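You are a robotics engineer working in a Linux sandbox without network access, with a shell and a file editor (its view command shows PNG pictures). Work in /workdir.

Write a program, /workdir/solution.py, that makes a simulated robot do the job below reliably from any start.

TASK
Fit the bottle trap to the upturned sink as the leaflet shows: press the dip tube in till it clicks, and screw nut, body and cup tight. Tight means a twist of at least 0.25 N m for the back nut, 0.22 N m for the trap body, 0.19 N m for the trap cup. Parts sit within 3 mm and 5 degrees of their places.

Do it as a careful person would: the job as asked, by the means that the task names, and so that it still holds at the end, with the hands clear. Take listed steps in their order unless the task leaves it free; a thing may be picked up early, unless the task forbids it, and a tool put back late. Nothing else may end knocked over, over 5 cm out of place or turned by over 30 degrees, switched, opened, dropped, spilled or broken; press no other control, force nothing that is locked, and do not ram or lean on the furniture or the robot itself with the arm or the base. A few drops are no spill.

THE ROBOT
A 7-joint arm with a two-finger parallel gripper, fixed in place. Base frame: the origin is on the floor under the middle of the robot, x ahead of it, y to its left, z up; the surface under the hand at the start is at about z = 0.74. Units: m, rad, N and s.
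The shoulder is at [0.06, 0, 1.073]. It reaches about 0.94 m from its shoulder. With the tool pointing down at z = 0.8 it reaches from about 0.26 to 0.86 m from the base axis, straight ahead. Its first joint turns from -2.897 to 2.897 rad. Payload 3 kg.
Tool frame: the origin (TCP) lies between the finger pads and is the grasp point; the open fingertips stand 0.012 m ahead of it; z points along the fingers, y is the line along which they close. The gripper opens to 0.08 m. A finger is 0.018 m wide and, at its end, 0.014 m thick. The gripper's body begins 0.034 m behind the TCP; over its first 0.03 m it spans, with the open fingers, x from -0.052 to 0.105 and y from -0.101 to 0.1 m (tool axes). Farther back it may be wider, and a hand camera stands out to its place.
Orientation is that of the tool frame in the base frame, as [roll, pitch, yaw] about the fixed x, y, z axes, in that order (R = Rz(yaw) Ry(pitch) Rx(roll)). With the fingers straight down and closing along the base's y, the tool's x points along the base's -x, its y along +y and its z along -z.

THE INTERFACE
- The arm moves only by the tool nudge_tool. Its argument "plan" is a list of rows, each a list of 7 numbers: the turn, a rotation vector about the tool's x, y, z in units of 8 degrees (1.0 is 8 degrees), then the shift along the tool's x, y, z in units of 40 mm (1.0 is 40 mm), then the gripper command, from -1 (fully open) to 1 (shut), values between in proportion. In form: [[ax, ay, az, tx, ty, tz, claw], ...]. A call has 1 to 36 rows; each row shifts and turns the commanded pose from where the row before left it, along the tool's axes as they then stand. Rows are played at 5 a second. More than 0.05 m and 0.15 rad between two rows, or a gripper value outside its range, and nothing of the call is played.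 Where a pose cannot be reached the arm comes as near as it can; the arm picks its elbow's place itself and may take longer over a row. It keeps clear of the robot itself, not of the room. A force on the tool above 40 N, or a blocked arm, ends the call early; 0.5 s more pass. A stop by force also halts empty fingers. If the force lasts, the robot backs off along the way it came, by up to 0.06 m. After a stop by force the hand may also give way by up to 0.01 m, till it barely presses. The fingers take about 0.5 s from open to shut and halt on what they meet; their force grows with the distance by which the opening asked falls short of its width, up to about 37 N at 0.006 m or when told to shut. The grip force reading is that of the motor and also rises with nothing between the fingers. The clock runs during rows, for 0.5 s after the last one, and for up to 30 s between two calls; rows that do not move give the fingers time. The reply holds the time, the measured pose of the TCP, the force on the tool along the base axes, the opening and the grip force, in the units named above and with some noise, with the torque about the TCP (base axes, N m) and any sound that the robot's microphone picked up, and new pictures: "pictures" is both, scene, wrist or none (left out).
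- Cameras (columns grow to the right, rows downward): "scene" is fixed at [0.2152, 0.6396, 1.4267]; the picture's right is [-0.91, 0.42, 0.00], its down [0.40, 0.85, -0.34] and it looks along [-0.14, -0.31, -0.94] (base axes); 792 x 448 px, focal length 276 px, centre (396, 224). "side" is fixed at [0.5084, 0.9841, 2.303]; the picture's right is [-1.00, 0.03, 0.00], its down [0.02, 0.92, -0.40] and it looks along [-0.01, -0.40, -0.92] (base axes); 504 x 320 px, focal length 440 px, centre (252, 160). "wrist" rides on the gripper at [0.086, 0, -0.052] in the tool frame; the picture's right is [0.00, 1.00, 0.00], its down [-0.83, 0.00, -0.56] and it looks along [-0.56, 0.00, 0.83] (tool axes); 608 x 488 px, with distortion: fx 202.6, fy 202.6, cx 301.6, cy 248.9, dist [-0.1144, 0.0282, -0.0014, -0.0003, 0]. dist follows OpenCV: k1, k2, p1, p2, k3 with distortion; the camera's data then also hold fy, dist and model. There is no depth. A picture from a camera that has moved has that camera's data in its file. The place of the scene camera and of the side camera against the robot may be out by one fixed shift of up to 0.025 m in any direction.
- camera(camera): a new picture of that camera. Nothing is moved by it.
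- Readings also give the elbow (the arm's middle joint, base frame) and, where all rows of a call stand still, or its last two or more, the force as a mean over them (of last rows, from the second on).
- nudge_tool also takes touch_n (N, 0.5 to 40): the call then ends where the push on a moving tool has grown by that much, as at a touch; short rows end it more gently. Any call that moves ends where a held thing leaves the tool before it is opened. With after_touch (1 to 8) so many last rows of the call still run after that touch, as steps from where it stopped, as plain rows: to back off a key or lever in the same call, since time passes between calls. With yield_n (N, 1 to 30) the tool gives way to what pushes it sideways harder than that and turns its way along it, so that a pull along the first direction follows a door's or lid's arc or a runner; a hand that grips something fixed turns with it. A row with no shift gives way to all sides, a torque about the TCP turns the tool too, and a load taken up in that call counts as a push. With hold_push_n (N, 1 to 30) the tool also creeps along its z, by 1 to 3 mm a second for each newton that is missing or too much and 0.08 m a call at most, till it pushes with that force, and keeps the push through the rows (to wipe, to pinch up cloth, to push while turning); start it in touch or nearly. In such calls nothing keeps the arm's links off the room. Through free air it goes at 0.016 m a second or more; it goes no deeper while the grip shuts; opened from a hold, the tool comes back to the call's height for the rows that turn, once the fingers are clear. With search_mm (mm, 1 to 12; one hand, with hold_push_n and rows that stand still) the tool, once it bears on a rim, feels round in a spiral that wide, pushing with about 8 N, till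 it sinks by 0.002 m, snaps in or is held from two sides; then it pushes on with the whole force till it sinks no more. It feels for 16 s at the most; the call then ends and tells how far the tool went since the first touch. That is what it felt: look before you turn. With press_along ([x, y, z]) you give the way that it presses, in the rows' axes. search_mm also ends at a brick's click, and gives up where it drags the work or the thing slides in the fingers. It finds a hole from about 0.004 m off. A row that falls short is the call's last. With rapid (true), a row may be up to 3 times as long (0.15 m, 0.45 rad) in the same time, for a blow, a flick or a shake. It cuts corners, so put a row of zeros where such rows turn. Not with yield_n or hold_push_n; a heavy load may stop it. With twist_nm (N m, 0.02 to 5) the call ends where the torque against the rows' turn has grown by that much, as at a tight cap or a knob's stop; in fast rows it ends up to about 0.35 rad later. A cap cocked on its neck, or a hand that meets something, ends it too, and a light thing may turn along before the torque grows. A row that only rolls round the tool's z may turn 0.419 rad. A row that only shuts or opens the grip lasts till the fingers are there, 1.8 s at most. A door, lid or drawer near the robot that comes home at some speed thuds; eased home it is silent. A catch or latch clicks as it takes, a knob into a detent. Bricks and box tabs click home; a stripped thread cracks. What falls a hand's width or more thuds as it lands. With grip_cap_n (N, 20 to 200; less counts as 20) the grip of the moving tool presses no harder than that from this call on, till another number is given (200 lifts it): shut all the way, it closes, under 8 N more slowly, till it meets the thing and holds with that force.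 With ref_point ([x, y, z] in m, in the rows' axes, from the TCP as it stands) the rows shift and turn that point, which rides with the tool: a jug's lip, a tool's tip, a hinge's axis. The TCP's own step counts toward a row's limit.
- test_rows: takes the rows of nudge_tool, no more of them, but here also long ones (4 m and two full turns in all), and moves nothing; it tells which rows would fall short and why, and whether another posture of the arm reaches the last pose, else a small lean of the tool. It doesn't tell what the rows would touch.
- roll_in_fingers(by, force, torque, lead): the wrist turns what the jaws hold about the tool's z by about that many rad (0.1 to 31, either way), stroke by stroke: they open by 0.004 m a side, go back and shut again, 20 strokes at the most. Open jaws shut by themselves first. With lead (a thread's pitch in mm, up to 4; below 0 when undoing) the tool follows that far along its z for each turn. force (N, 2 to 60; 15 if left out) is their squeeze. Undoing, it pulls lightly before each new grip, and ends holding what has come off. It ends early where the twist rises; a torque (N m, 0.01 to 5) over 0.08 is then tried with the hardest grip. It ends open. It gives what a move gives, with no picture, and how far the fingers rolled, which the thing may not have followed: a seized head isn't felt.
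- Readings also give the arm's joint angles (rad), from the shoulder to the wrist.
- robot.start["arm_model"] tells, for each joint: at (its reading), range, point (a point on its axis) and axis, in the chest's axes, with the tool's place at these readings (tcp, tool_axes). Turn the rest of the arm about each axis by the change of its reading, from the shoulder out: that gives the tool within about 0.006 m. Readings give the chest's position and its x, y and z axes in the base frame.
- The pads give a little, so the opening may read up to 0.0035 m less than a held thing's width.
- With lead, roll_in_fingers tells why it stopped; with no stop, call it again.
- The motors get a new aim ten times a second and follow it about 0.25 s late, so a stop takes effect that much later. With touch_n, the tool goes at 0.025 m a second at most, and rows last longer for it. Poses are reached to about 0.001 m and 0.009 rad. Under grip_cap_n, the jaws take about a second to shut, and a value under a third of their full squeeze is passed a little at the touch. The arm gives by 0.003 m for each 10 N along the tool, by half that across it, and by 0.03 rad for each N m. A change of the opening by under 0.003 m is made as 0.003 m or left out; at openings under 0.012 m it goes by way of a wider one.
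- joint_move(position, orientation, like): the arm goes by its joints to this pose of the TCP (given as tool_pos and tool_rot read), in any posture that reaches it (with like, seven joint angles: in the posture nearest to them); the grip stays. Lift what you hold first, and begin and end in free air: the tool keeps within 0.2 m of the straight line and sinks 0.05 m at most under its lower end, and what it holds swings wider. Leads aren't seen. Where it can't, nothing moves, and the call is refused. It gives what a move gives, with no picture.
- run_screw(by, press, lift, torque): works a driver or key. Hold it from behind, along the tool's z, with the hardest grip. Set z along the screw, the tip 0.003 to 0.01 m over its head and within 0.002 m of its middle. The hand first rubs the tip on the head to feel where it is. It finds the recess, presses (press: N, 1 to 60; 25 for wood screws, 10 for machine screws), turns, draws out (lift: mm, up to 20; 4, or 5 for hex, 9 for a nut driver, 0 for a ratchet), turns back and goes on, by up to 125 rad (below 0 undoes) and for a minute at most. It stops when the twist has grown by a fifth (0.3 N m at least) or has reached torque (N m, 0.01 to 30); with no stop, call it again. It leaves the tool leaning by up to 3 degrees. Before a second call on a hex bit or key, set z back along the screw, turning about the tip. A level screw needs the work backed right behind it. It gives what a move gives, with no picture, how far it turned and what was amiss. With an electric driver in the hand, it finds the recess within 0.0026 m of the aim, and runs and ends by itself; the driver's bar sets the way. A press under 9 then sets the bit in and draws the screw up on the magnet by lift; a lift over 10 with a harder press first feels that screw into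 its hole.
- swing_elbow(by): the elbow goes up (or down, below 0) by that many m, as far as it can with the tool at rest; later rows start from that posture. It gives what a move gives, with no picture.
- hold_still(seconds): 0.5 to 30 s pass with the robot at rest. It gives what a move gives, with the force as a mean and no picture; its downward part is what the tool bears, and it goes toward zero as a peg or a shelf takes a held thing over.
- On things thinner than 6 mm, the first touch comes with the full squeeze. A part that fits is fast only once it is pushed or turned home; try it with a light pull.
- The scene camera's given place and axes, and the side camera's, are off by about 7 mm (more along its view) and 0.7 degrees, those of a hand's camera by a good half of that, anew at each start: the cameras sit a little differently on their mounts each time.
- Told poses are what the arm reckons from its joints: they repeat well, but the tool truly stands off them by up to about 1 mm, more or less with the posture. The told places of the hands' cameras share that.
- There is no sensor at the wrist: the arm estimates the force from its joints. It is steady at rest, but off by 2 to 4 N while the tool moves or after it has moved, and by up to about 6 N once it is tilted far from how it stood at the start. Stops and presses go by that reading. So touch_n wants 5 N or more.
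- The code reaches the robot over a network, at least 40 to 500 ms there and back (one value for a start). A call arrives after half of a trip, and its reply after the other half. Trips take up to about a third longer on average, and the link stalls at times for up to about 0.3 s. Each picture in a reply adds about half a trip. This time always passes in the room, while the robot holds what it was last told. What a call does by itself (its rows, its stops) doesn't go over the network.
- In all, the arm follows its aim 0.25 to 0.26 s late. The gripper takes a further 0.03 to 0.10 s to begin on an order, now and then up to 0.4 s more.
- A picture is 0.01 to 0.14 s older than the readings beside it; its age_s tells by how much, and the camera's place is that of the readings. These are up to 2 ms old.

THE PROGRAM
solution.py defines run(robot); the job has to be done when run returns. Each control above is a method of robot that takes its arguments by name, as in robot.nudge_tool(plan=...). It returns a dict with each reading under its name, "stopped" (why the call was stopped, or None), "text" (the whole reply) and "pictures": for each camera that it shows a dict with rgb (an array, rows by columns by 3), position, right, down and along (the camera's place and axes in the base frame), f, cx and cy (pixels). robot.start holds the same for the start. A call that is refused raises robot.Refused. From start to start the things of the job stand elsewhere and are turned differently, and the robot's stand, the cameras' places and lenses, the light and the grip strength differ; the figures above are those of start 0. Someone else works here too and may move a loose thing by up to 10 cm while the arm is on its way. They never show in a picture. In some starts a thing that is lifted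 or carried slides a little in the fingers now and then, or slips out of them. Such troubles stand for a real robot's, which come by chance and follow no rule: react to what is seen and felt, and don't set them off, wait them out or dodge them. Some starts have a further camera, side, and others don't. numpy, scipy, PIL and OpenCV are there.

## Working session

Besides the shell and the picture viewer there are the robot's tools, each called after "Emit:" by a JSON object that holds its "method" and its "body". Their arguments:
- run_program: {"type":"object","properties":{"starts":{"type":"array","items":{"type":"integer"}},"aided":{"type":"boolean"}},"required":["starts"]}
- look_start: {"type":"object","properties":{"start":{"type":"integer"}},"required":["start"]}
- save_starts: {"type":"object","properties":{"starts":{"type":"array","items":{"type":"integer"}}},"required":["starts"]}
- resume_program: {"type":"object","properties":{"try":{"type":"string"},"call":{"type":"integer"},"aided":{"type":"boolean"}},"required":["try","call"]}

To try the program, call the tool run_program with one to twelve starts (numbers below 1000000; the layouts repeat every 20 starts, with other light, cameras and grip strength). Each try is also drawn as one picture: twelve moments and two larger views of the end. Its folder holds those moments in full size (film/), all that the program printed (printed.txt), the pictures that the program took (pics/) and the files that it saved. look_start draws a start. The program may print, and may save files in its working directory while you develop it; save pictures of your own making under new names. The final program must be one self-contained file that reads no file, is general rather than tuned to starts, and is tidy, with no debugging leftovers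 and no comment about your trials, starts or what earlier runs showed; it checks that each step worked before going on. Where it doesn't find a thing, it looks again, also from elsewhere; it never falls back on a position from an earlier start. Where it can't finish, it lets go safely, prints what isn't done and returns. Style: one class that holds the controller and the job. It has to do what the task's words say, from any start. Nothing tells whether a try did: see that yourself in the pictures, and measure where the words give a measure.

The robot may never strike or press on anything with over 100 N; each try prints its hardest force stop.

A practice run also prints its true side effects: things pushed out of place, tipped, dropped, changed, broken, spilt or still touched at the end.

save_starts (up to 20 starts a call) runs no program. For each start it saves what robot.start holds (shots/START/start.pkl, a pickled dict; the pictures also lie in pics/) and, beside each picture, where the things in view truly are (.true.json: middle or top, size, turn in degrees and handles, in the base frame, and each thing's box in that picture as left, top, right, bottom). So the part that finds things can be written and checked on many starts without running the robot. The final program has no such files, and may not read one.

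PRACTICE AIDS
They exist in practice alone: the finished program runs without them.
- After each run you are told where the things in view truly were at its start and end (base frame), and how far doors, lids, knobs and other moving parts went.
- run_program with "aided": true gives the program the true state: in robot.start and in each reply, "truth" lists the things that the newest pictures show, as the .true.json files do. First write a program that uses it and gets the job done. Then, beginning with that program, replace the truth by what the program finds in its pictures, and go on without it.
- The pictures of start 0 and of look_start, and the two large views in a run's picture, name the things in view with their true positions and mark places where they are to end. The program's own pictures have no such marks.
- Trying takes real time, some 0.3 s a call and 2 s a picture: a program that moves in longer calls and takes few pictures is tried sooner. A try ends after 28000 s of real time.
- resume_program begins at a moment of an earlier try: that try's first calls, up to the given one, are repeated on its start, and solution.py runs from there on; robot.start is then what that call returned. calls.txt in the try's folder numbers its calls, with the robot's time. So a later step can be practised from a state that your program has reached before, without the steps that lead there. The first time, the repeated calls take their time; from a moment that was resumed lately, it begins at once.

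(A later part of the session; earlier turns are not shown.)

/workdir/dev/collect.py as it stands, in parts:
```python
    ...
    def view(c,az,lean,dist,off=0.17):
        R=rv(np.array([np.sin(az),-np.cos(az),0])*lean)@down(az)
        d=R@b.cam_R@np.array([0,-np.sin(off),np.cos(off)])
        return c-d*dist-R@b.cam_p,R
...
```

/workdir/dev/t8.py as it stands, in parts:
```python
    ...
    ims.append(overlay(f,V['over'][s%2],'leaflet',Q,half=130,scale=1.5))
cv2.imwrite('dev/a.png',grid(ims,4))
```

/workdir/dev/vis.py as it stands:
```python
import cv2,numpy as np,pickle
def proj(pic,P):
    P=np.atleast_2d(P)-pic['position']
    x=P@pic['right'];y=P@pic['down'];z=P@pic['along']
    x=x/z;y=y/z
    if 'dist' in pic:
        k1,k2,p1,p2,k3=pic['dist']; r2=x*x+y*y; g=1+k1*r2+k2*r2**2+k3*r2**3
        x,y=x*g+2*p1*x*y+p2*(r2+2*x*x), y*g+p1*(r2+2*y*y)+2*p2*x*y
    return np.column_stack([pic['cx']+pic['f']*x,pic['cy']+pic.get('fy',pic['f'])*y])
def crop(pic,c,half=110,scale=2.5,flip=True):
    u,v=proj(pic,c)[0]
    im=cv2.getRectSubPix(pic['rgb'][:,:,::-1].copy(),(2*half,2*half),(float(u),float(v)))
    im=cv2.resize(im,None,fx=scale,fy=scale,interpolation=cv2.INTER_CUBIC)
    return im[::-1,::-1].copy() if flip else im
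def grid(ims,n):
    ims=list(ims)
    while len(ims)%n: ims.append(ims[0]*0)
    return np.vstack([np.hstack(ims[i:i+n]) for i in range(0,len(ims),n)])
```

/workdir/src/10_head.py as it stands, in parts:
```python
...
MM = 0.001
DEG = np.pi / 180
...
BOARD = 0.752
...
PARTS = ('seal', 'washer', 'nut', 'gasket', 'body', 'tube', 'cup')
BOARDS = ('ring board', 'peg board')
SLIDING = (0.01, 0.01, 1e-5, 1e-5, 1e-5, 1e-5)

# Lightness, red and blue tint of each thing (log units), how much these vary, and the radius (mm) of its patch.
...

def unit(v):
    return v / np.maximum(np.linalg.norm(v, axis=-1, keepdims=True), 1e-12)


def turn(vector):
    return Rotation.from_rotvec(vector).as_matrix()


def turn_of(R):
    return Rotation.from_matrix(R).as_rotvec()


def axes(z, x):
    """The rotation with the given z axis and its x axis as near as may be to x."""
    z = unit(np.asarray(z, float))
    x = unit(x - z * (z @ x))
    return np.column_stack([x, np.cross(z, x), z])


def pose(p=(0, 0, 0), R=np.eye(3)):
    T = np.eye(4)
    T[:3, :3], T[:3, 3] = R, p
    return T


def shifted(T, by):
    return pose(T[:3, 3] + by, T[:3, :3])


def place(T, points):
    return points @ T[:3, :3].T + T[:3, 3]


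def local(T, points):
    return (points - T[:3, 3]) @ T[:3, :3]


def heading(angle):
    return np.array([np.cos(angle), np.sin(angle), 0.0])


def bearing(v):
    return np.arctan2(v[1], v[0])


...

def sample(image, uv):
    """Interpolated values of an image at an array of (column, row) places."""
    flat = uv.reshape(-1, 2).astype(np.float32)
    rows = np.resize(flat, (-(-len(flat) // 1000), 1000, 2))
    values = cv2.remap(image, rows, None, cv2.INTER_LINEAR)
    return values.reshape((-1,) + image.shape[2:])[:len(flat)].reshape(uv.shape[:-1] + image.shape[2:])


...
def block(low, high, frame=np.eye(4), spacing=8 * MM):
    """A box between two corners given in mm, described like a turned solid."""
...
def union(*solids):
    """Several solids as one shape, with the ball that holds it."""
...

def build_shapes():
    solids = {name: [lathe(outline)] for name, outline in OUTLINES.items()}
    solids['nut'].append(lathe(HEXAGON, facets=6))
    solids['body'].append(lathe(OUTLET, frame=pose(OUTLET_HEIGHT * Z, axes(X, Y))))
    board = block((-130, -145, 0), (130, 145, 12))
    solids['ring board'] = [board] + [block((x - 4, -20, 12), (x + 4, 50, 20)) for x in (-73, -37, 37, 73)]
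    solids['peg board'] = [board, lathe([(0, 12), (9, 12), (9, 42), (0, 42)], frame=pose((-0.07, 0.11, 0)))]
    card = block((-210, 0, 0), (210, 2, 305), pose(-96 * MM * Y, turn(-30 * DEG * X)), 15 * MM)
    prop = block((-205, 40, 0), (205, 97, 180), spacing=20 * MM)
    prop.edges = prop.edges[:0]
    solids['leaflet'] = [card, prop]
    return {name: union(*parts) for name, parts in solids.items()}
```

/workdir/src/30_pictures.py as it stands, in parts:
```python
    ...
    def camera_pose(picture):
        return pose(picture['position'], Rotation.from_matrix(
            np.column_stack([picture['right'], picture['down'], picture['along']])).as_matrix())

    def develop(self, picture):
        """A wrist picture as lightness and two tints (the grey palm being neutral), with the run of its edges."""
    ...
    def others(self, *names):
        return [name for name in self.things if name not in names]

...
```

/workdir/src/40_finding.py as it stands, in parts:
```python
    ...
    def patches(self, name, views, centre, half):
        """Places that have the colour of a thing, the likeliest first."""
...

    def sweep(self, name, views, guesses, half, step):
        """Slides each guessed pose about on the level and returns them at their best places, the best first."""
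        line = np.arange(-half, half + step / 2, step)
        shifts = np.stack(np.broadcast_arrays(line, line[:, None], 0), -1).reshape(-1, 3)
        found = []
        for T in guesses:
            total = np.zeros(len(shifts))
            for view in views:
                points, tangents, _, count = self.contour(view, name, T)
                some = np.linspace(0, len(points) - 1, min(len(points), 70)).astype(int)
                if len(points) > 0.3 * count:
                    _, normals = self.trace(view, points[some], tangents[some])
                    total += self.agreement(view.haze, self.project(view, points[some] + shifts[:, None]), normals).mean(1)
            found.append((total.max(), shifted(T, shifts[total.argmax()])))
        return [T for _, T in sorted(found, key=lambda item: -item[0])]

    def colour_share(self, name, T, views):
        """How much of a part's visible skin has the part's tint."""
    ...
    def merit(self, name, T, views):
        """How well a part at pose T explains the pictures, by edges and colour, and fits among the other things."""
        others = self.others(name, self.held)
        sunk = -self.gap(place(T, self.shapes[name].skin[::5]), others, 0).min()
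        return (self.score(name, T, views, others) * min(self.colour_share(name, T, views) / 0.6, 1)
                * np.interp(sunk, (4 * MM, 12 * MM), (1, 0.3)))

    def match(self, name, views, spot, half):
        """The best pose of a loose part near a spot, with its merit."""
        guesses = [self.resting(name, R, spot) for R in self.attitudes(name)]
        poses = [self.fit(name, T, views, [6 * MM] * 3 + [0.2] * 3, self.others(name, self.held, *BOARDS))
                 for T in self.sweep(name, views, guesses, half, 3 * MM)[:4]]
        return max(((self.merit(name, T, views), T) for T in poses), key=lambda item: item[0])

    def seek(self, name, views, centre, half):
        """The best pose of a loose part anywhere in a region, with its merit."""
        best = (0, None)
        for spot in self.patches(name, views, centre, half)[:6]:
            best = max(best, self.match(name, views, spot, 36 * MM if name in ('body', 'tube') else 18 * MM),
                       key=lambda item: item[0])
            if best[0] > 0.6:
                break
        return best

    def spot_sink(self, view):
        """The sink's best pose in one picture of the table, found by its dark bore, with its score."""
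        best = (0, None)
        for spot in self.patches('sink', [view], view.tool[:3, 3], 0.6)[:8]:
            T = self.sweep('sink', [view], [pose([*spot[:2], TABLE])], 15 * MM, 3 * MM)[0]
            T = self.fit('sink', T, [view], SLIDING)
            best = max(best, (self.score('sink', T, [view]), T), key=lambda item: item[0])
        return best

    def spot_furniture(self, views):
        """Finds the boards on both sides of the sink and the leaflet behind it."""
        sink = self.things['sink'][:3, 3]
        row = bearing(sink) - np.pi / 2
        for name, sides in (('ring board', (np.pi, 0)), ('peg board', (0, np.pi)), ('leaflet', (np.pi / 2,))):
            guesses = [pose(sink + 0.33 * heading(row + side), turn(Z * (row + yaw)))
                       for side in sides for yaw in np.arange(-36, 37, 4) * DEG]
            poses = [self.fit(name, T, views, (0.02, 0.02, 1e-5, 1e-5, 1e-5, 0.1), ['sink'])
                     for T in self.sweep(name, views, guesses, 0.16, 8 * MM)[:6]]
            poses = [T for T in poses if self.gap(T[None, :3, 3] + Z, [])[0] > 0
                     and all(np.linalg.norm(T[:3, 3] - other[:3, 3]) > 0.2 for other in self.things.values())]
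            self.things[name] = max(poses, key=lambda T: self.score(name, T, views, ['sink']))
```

```bash
cd /workdir; python3 - <<'E'
import sys; sys.path.insert(0,'dev')
from vis import *
ims=[]
for r,n in (('005','rl'),('011','r0'),('011','r1'),('011','r2'),('011','po'),('011','bo'),('013','so'),('013','g1')):
    im=cv2.imread(f'runs/{r}_start13/{n}.png')[200:440,160:440][::-1,::-1]
    im=cv2.resize(im,None,fx=1.5,fy=1.5,interpolation=cv2.INTER_CUBIC); cv2.putText(im,r+n,(5,20),0,.7,(0,0,255),2); ims.append(im)
cv2.imwrite('dev/a.png',grid(ims,4))
E
```

```text
(no output)
```

View /workdir/dev/a.png

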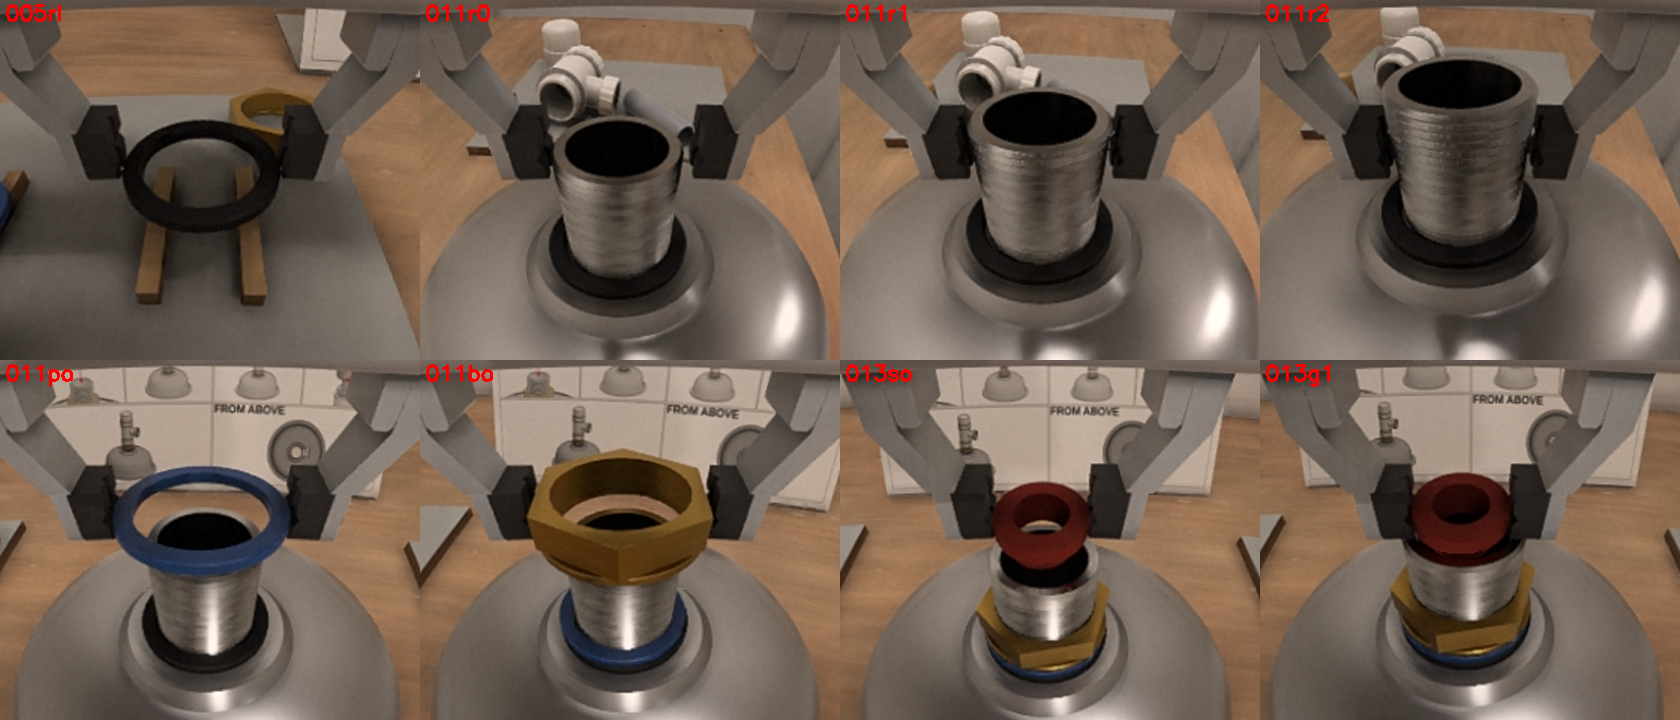

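```bash
cd /workdir; python3 - <<'E'
s=open('src/10_head.py').read()
s=s.replace('''

def unit(v):''','''
# Width at the grip, opening asked to hold it, and how low on the part the fingers may reach (mm, best first).
GRIPS = {
    'seal': (58, 44, (-5.5, -2.5, 0.8)),
    'washer': (56, 50, (-3.5, -1.5, 0.8)),
    'nut': (51, 0, (3,)),
    'gasket': (40, 30, (4,)),
    'body': (45.6, 0, (84,)),
    'tube': (26, 0, (75,)),
    'cup': (54.2, 0, (21,)),
}

# Height of each part's bottom over the table (mm): where it meets a rim, where it has found its way, and at home.
HEIGHTS = {
    'seal': (134, 134, 88),
    'washer': (134, 98, 93),
    'nut': (134, 106, 97),
    'gasket': (134, 132.5, 127),
    'body': (138, 130, 121),
    'tube': (217, 149, 147),
    'cup': (217, 212.5, 202.5),
}
THREADED = ('nut', 'body', 'cup')
STROKE = 4 * np.pi / 3


def unit(v):''',1)
s=s.replace('''def build_shapes():''','''def squashed(shape, across):
    """A rubber part as the fingers make it: narrower along y, and longer along x."""
    scale = np.array([1 + 0.55 * (1 - across), across, 1])
    edges = np.concatenate([shape.edges[:, :1] * scale, unit(shape.edges[:, 1:2] * scale),
                            unit(shape.edges[:, 2:] / scale)], 1)
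    return SimpleNamespace(edges=edges, skin=shape.skin * scale, distance=lambda p: shape.distance(p / scale),
                           centre=shape.centre, radius=shape.radius * scale[0])


def build_shapes():''')
s=s.replace('''    return {name: union(*parts) for name, parts in solids.items()}
''','''    shapes = {name: union(*parts) for name, parts in solids.items()}
    shapes['held seal'], shapes['held gasket'] = squashed(shapes['seal'], 0.8), squashed(shapes['gasket'], 0.82)
    return shapes


def hand_skin(opening):
    """Points on the hand in the tool frame, and the room that each needs."""
    outline = np.array([(12, -18), (0, -10), (0, 12), (14, 12), (14, -2), (25, -18), (25, -34)])
    side = np.concatenate([np.linspace(a, b, int(np.linalg.norm(b - a) / 4) + 1, endpoint=False)
                           for a, b in zip(outline, outline[1:])]) * MM
    fingers = np.array([(x * MM, way * (opening / 2 + y), z)
                        for way in (-1, 1) for x in (-9, -4.5, 0, 4.5, 9) for y, z in side])
    return np.concatenate([fingers, PALM]), np.r_[np.zeros(len(fingers)), np.full(len(PALM), 3 * MM)]


PALM = block((-52, -101, -106), (105, 101, -34), spacing=13 * MM).skin
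''')
open('src/10_head.py','w').write(s)
E
cat > src/20_init.py <<'E'

class TrapFitter:
    """The controller (pictures, arm and hand) and the job."""

    def __init__(self, robot):
        self.robot = robot
        self.reading = robot.start
        self.sounds = ''
        self.opening = self.reading['opening']
        self.shapes = build_shapes()
        self.things = {}
        self.stacked = []
        self.held = None
        self.load = None
        self.overview = []
        self.chamfers = {}
        self.told_mount = np.linalg.inv(self.tool) @ self.camera_pose(robot.start['pictures']['wrist'])
        self.mount = self.told_mount.copy()

        arm, chest = robot.start['arm_model'], np.array(robot.start['chest position'])
        self.joint_zero = np.array(arm['at'])
        self.joint_low, self.joint_high = np.array(arm['range']).T
        self.joint_points, self.joint_axes = arm['point'] + chest, unit(np.array(arm['axis']))
        self.tool_zero = pose(arm['tcp'] + chest, Rotation.from_matrix(np.array(arm['tool_axes']).T).as_matrix())

    @property
    def tool(self):
        return pose(self.reading['tool_pos'], Rotation.from_euler('xyz', self.reading['tool_rot']).as_matrix())

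    @property
    def joints(self):
        return np.array(self.reading['joint angles'])
E
cat > src/50_arm.py <<'E'

    # ------------------------------------------------------------------ arm and hand

    def chain(self, postures):
        """The tool's places and axes, and the joints' points and axes, for rows of joint angles."""
        R, t = np.tile(np.eye(3), (len(postures), 1, 1)), np.zeros((len(postures), 3))
        points, ways = [], []
        for point, axis, change in zip(self.joint_points, self.joint_axes, (postures - self.joint_zero).T):
            points.append(R @ point + t)
            ways.append(R @ axis)
            R = R @ turn(change[:, None] * axis)
            t = points[-1] - R @ point
        return R @ self.tool_zero[:3, 3] + t, R @ self.tool_zero[:3, :3], np.stack(points, 1), np.stack(ways, 1)

    def solve(self, T, postures):
        """Draws rows of joint angles toward a tool pose; returns those that get there."""
        for _ in range(36):
            p, R, points, ways = self.chain(postures)
            error = np.hstack([T[:3, 3] - p, 0.3 * turn_of(T[:3, :3] @ R.transpose(0, 2, 1))])
            if np.abs(error).max() < 1e-4:
                break
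            J = np.concatenate([np.cross(ways, p[:, None] - points), 0.3 * ways], 2)
            step = (J @ np.linalg.solve(J.transpose(0, 2, 1) @ J + 4e-4 * np.eye(6), error[..., None]))[..., 0]
            step /= np.maximum(np.abs(step).max(1, keepdims=True) / 0.4, 1)
            postures = np.clip(postures + step, np.maximum(self.joint_low + 0.1, [-9, -9, -9, 0.62, -9, -9, -9]),
                               self.joint_high - 0.1)
        return postures[np.linalg.norm(error, axis=1) < 0.5 * MM]

    def strain(self, postures):
        """Small for postures that are far from the joints' ends and have the elbow up."""
        share = (2 * postures - self.joint_low - self.joint_high) / (self.joint_high - self.joint_low)
        return (share ** 6).sum(-1) + 0.3 * postures[..., 2] ** 2 + 0.05 * postures[..., 4] ** 2

    def posture(self, T):
        """The easiest joint angles for a tool pose that keep the arm off things, or None."""
        if np.linalg.norm(place(T, -0.2 * Z) - self.joint_points[1]) > 0.83:
            return None
        facing = bearing(T[:3, 3] - self.joint_points[0])
        postures = self.solve(T, np.array([(facing, 0.5, 0, 1.9, fifth, 0.7, seventh)
                                           for fifth in (-1.2, 0, 1.2) for seventh in (-2.8, -0.8, 1.2)]))
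        postures = [q for q in postures[np.argsort(self.strain(postures))] if self.arm_room(q[None]) > 0]
        return postures[0] if postures else None

    def arm_room(self, postures):
        """The least gap between the wrist or forearm and the things."""
        _, _, points, ways = self.chain(postures)
        flange, wrist, elbow = points[:, 6], points[:, 5], points[:, 3]
        balls = [flange - ways[:, 6] * back for back in (0.02, 0.07, 0.12)]
        balls += [wrist + (elbow - wrist) * share for share in (0, 0.2, 0.4, 0.6)]
        return self.gap(np.array(balls), self.others(self.held), 0.1).min() - 0.075

    def room(self, T, opening, ignore=(), load=None):
        """The least gap (up to 40 mm) between the things and the hand at a tool pose, with a part in it if given."""
        points, need = hand_skin(opening)
        names = self.others(self.held, *ignore)
        gap = (self.gap(place(T, points), names, 0.045) - need).min()
        if load is not None:
            gap = min(gap, self.gap(place(T @ load, self.shapes[self.held].skin[::5]), names, 0.045).min())
        return min(gap, 0.04)

    def call(self, control, **arguments):
        self.reading = getattr(self.robot, control)(**arguments)
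        self.sounds += str(self.reading.get('heard') or '')
        stop = self.reading['stopped']
        if stop and 'asked' not in stop:
            raise RuntimeError(stop)
        return bool(stop)

    def row(self, spin=(0, 0, 0), shift=(0, 0, 0)):
        claw = np.clip(1 - self.opening / 0.04, -1, 1)
        return [float(value) for value in (*np.divide(spin, 8 * DEG), *np.divide(shift, 40 * MM), claw)]

    def play(self, rows, **options):
        """Plays rows; returns whether a touch or twist that was asked for ended them."""
        return any(self.call('nudge_tool', plan=rows[i:i + 36], **options) for i in range(0, len(rows), 36))

    def move(self, goal, pace=40 * MM, rest=0, **options):
        """Moves the tool straight to a pose, by `pace` a row, and then waits for `rest` rows."""
        start = self.tool
        spin, shift = turn_of(start[:3, :3].T @ goal[:3, :3]), local(start, goal[:3, 3])
        count = int(max(np.linalg.norm(shift) / pace, np.linalg.norm(spin) / 0.14)) + 1
        rows = [self.row(spin / count, shift / count @ turn(spin * k / count)) for k in range(count)]
        return self.play(rows + [self.row()] * rest, **options)

    def rise(self, height, pace=20 * MM, **options):
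        return self.move(shifted(self.tool, Z * height), pace, **options)

    def align(self, goal, point=np.zeros(3)):
        """Moves to a pose and corrects until a point that rides with the tool is where that pose has it."""
        self.move(goal, 15 * MM, rest=1)
        for _ in range(3):
            miss = place(goal, point) - place(self.tool, point)
            if np.linalg.norm(miss) < 0.25 * MM:
                break
            self.move(shifted(self.tool, miss), rest=1)

    def grip(self, opening):
        self.opening = min(opening, 0.08)
        self.play([self.row()])

    def route(self, goal, height):
        """A way to a tool pose that crosses at a height: the two poses up there and the second's joint angles."""
        ends = []
        for T, q in ((self.tool, self.joints), (goal, self.posture(goal))):
            lift = max(height - T[2, 3], 0)
            tops = [shifted(T, lift * (Z - inward * heading(bearing(T[:3, 3])))) for inward in (0, 0.25, 0.6)]
            reached = [(top, self.solve(top, q[None]) if lift else q[None]) for top in tops]
            ends += [(T, top, found[0]) for top, found in reached if len(found)][:1]
        if len(ends) < 2:
            return None
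        for T, top, _ in ends:
            need = min(self.room(T, self.opening, load=self.load) - 2 * MM, 8 * MM)
            if any(self.room(shifted(T, (top - T)[:3, 3] * share), self.opening, load=self.load) < need
                   for share in np.linspace(0, 1, int((top - T)[2, 3] / 0.02) + 2)[1:]):
                return None
        (_, first, start), (_, second, end) = ends
        postures = np.linspace(start, end, int(np.abs(end - start).max() / 0.05) + 3)
        places, turns, _, _ = self.chain(postures)
        if (self.arm_room(postures) < 0.01
                or any(self.room(pose(p, R), self.opening, load=self.load) < 0.022 for p, R in zip(places, turns))):
            return None
        return first, second, postures

    def travel(self, goal):
        """Goes through free air to a tool pose, as low as the things on the way allow."""
        if self.posture(goal) is None:
            raise RuntimeError('a pose is out of reach')
        lowest = min(self.tool[2, 3], goal[2, 3])
        routes = (self.route(goal, height) for height in np.arange(lowest, 1.25, 0.03))
        first, second, postures = next(filter(None, routes), (None, None, None))
        if first is None:
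            raise RuntimeError('no free way')
        if first[2, 3] > self.tool[2, 3] + MM:
            self.move(first, 30 * MM)
        self.swing(second, postures)
        self.move(goal, 25 * MM, rest=1)

    def swing(self, goal, postures):
        """Goes by the joints along postures to a pose, in halves where the whole way is refused."""
        try:
            self.call('joint_move', position=goal[:3, 3].tolist(), like=postures[-1].tolist(),
                      orientation=Rotation.from_matrix(goal[:3, :3]).as_euler('xyz').tolist())
        except self.robot.Refused:
            if len(postures) < 5:
                self.move(goal)
                return
            middle = len(postures) // 2
            p, R, _, _ = self.chain(postures[middle:middle + 1])
            self.swing(pose(p[0], R[0]), postures[:middle + 1])
            self.swing(goal, postures[middle:])
E
cat > src/60_looking.py <<'E'

    # ------------------------------------------------------------------ looking

    def picture(self):
        self.play([self.row()], pictures='wrist')
        return self.develop(self.reading['pictures']['wrist'])

    @staticmethod
    def downward(facing, lean=0.0):
        """The tool pointing down with its camera looking along a bearing, leaning that way."""
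        return turn(heading(facing - np.pi / 2) * lean) @ axes(-Z, -heading(facing))

    def look_from(self, target, choices):
        """A picture from the first (side, lean, distance, angle off the camera's axis) that the arm can take."""
        for side, lean, distance, off in choices:
            R = self.downward(bearing(target) + side, lean)
            sight = R @ self.mount[:3, :3] @ [0, -np.sin(off), np.cos(off)]
            T = pose(target - sight * distance - R @ self.mount[:3, 3], R)
            if self.room(T, self.opening, load=self.load) > 0.02 and self.posture(T) is not None:
                self.travel(T)
                return [self.picture()]
        return []

    def look_at(self, target, distance, sides=(0.7, -0.7), lean=0.1):
        """Pictures of a place from several sides."""
        views = []
        for side in sides if self.joints[6] < 0 else sides[::-1]:
            views += self.look_from(target, [(side * share, lean + more, distance + back, 0.17)
                                             for back in (0, 0.04, 0.1) for share in (1, 0.6, 0.3)
                                             for more in (0, 0.2, 0.4)])
        if not views:
            raise RuntimeError('a place cannot be looked at')
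        return views

    def survey(self):
        """Finds the sink, calibrates the wrist camera on it, and finds the boards, the leaflet and the parts."""
        facing = bearing(self.tool[:3, 3])
        for side in (0, -0.6, -1.2, 0.6, -1.8, 1.2):
            self.travel(pose(0.45 * heading(facing + side) + 1.2 * Z, self.downward(facing + side)))
            score, T = self.spot_sink(self.picture())
            if score > 0.45:
                break
        else:
            raise RuntimeError('the sink is not to be seen')
        self.things['sink'] = T
        facing, reach = bearing(T[:3, 3]), np.linalg.norm(T[:2, 3])
        for side, further in ((0.55, 0.08), (-0.55, 0.08), (0, -0.03)):
            self.travel(pose((reach + further) * heading(facing + side) + 1.13 * Z, self.downward(facing + side)))
            self.overview.append(self.picture())
        self.things['sink'] = self.fit('sink', T, self.overview, SLIDING, spreads=(8, 6, 4, 3, 2))
        self.spot_furniture(self.overview)

        views = self.overview[-1:]
        for choice in ((0.3, 0.4, 0.12, -0.1), (1.5, 0.1, 0.2, 0.3), (2.9, -0.2, 0.25, 0.2), (0, 0, 0.13, 0.1),
                       (-1.5, 0.1, 0.12, 0), (-1.9, -0.3, 0.14, 0.5)):
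            views += self.look_from(self.things['sink'][:3, 3] + 134 * MM * Z, [choice])
        self.things['sink'] = self.fit('sink', self.things['sink'], views, SLIDING,
                                       spreads=(8, 6, 4, 3, 2, 1.5, 1, 1), calibrate=True)

        for board, names in (('peg board', ('body', 'cup', 'tube')), ('ring board', PARTS[3::-1])):
            views = self.look_at(self.things[board][:3, 3] + 0.03 * heading(facing), 0.3, lean=0)
            self.things[board] = self.fit(board, self.things[board], views, SWIVELLING, spreads=(6, 4, 3, 2, 1, 1))
            for name in names:
                merit, T = self.seek(name, views, self.things[board][:3, 3], 0.24)
                if merit > SURE[name]:
                    self.things[name] = T

    def centre(self, name):
        return place(self.things[name], self.shapes[name].centre)

    def note_pose(self, name, T):
        """Records a loose part's pose; of the tube's two ends, the same stays its bottom."""
        if name == 'tube' and name in self.things:
            old = self.things[name]
            if old[:3, 2] @ T[:3, 2] < 0:
                T = T @ TUBE_FLIP
            if np.linalg.norm(T[:3, 3] - old[:3, 3]) > 0.04:
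                self.chamfers = {}
        self.things[name] = T

    def confirm_loose(self, name, spot):
        """Looks closely for a part near a spot and at its neighbours; returns whether it is there."""
        views = self.look_at(spot, 0.2)
        merit, T = self.match(name, views, spot, 24 * MM)
        if merit < SURE[name]:
            return False
        if np.linalg.norm(place(T, self.shapes[name].centre) - spot) > 0.03:
            views += self.look_at(place(T, self.shapes[name].centre), 0.2, (0.2,))
        self.note_pose(name, self.fit(name, T, views, [3 * MM] * 3 + [0.1] * 3, self.others(name, *BOARDS),
                                      (1.5, 1, 1)))
        for other in set(PARTS) & set(self.others(name, *self.stacked)):
            if np.linalg.norm(self.centre(other) - spot) < 0.15:
                self.recheck(other, views)
        return True

    def recheck(self, name, views):
        """Follows a neighbour that may have been shifted."""
        T = self.fit(name, self.things[name], views, [3 * MM] * 3 + [0.1] * 3, self.others(name, *BOARDS), (2, 1.5, 1))
        merit = self.merit(name, T, views)
        if merit < SURE[name]:
            old, spot = self.things[name], self.centre(name)
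            del self.things[name]
            merit, T = self.seek(name, views, spot, 0.14)
            self.things[name] = old
        if merit > SURE[name]:
            self.note_pose(name, T)

    def locate(self, name):
        """Finds a loose part: where it last was, then around there, then all over the table."""
        if name in self.things and self.confirm_loose(name, self.centre(name)):
            return
        sink = self.things['sink'][:3, 3]
        regions = [self.things[board][:3, 3] for board in BOARDS][::1 if name in PARTS[:4] else -1]
        regions = [self.centre(name)] * (name in self.things) + regions + [sink]
        self.things.pop(name, None)
        if name == 'tube':
            self.chamfers = {}
        for distance, sides in ((0.3, (0.7, -0.7)), (0.42, (1.5, 0, -1.5))):
            for region in regions:
                views = self.look_at(region * [1, 1, 0] + BOARD * Z, distance, sides, lean=0)
                for merit, T in self.candidates(name, views, region, 0.8 * distance)[:3]:
                    if merit > 0.7 * SURE[name] and self.confirm_loose(name, place(T, self.shapes[name].centre)):
                        return
        raise RuntimeError(f'the {name} is not to be found')

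    def shift_sink(self, T):
        change = T[:3, 3] - self.things['sink'][:3, 3]
        for name in ['sink'] + self.stacked:
            self.things[name] = shifted(self.things[name], change)

    def track_sink(self, views):
        """Follows the sink and what is on it; returns whether it is about where it was."""
        old, hiders = self.things['sink'], self.others('sink', 'leaflet', *BOARDS)
        T = self.fit('sink', old, views, SLIDING, hiders, (4, 3, 2, 1, 1))
        if self.score('sink', T, views, hiders, 0.2) < SURE['sink']:
            return False
        self.shift_sink(T)
        return True

    def locate_sink(self):
        """Finds the sink again from high up, after it has been moved."""
        for sides in ((0.6, -0.6), (1.4, 0, -1.4)):
            views = self.look_at(self.things['sink'][:3, 3] + 0.1 * Z, 0.38, sides, lean=0)
            self.shift_sink(self.sweep('sink', views, [self.things['sink']], level_grid(0.14, 4 * MM))[0])
            if self.track_sink(views):
                return
        raise RuntimeError('the sink is not to be seen')

    def check_load(self, view):
        """Measures how the held part sits between the fingers."""
        name = self.held
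        shape = f'held {name}' if f'held {name}' in self.shapes else name
        views = [SimpleNamespace(**{**vars(view), 'tool': np.eye(4)})]
        steady = self.fit(shape, self.load, views, (1 * MM, 0.1 * MM, 0.15 * MM, 0.003, 0.01, 0.02))
        score = self.score(shape, steady, views, showing=0.4)
        pitched = [pose(R=turn(Y * angle)) @ self.load for angle in np.arange(-30, 31, 3) * DEG]
        slid = [self.fit(shape, T, views, (5 * MM, 0.2 * MM, 5 * MM, 0.02, 0.1, 0.05))
                for T in [self.load] + self.sweep(shape, views, pitched, level_grid(12 * MM, MM)[:, [0, 2, 1]])[:3]]
        best, T = max(((self.score(shape, T, views, showing=0.4), T) for T in slid), key=lambda item: item[0])
        self.load = T if best > score + 0.04 else steady
        self.things[name] = view.tool @ self.load
        if max(best, score) < SURE[name] or self.colour_share(name, self.load, views) < 0.3:
            raise RuntimeError(f'the {name} is not in the hand')
E
python3 - <<'E'
s=open('/workdir/src/10_head.py').read()
s=s.replace("SLIDING = (0.01, 0.01, 1e-5, 1e-5, 1e-5, 1e-5)\n","""
# How far a fit may shift and turn a thing that stands on a level.
SLIDING = (0.01, 0.01, 1e-5, 1e-5, 1e-5, 1e-5)
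SWIVELLING = (0.01, 0.01, 1e-5, 1e-5, 1e-5, 0.1)

# The agreement with the pictures from which a thing counts as seen.
SURE = {'sink': 0.35, 'seal': 0.5, 'washer': 0.5, 'nut': 0.45, 'gasket': 0.5, 'body': 0.3, 'tube': 0.28, 'cup': 0.35}
""")
s=s.replace('''def sample(image, uv):''','''def level_grid(half, step):
    line = np.arange(-half, half + step / 2, step)
    return np.stack(np.broadcast_arrays(line, line[:, None], 0), -1).reshape(-1, 3)


def sample(image, uv):''')
s=s.replace("PALM = block","TUBE_FLIP = pose(98 * MM * Z, turn(np.pi * Y))\nPALM = block")
open('/workdir/src/10_head.py','w').write(s)
s=open('/workdir/src/40_finding.py').read()
s=s.replace('''    def sweep(self, name, views, guesses, half, step):
        """Slides each guessed pose about on the level and returns them at their best places, the best first."""
        line = np.arange(-half, half + step / 2, step)
        shifts = np.stack(np.broadcast_arrays(line, line[:, None], 0), -1).reshape(-1, 3)
''','''    def sweep(self, name, views, guesses, shifts):
        """Tries each guessed pose at all shifts and returns them at their best places, the best first."""
''')
s=s.replace("guesses, half, 3 * MM)[:4]]","guesses, level_grid(half, 3 * MM))[:4]]").replace("15 * MM, 3 * MM)[0]","level_grid(15 * MM, 3 * MM))[0]").replace("guesses, 0.16, 8 * MM)[:6]]","guesses, level_grid(0.16, 8 * MM))[:6]]").replace("(0.02, 0.02, 1e-5, 1e-5, 1e-5, 0.1)","SWIVELLING")
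s=s.replace("""            poses = [T for T in poses if self.gap(T[None, :3, 3] + Z, [])[0] > 0
                     and all(np.linalg.norm(T[:3, 3] - other[:3, 3]) > 0.2 for other in self.things.values())]
""","""            poses = [T for T in poses if all(np.linalg.norm((T - other)[:3, 3]) > 0.2 for other in self.things.values())]
""")
a=s.index("    def seek("); b=s.index("    def spot_sink")
s=s[:a]+'''    def candidates(self, name, views, centre, half):
        """Poses that a loose part may have anywhere in a region, with their merits, the best first."""
        found = []
        for spot in self.patches(name, views, centre, half)[:12 if name == 'tube' else 5]:
            found.append(self.match(name, views, spot, 36 * MM if name in ('body', 'tube') else 18 * MM))
            if found[-1][0] > SURE[name] + 0.22:
                break
        return sorted(found, key=lambda item: -item[0])

    def seek(self, name, views, centre, half):
        return next(iter(self.candidates(name, views, centre, half)), (0, None))

'''+s[b:]
s=s.replace("""        return (self.score(name, T, views, others) * min(self.colour_share(name, T, views) / 0.6, 1)
                * np.interp(sunk, (4 * MM, 12 * MM), (1, 0.3)))""","""        unusual = name in ('nut', 'gasket', 'cup') and T[2, 2] < 0
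        return (self.score(name, T, views, others) * min(self.colour_share(name, T, views) / 0.6, 1)
                * np.interp(sunk, (4 * MM, 12 * MM), (1, 0.3)) * (0.9 if unusual else 1))""")
open('/workdir/src/40_finding.py','w').write(s)
E
python3 dev/t7.py 22 23 32 37 38
```

```text
22 sink 0.64 e4 | rin 0.55 e1 | peg 0.62 e0 | leaf 0.74 e3/0 | gasket 0.93 e3/14 | washer 0.93 e1/1 | nut 0.80 e3/10 | seal 0.88 e2/1 | body 0.42 e6/-4 | cup 0.63 e2/1 | tube 0.42 e1/-3 t 4 15
23 sink 0.74 e1 | rin 0.55 e1 | peg 0.67 e0 | leaf 0.70 e5/0 | gasket 0.94 e2/3 | washer 0.90 e1/1 | nut 0.65 e2/-1 | seal 0.86 e1/1 | body 0.64 e1/-1 | cup 0.67 e2/2 | tube 0.38 e258/-0 t 4 11
32 sink 0.74 e2 | rin 0.56 e1 | peg 0.73 e0 | leaf 0.72 e4/0 | gasket 0.97 e2/1 | washer 0.93 e2/1 | nut 0.77 e2/6 | seal 0.87 e1/2 | body 0.52 e2/-1 | cup 0.62 e2/2 | tube 0.71 e3/-0 t 4 7
37 sink 0.68 e5 | rin 0.59 e1 | peg 0.59 e1 | leaf 0.75 e4/0 | gasket 0.81 e3/173 | washer 0.96 e4/5 | nut 0.73 e3/177 | seal 0.86 e3/3 | body 0.56 e3/1 | cup 0.70 e3/2 | tube 0.63 e4/-3 t 4 4
38 sink 0.77 e5 | rin 0.65 e0 | peg 0.71 e0 | leaf 0.87 e3/0 | gasket 0.96 e1/4 | washer 0.95 e0/1 | nut 0.80 e1/2 | seal 0.91 e1/1 | body 0.64 e1/-0 | cup 0.73 e1/1 | tube 0.57 e1/-1 t 4 5
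```

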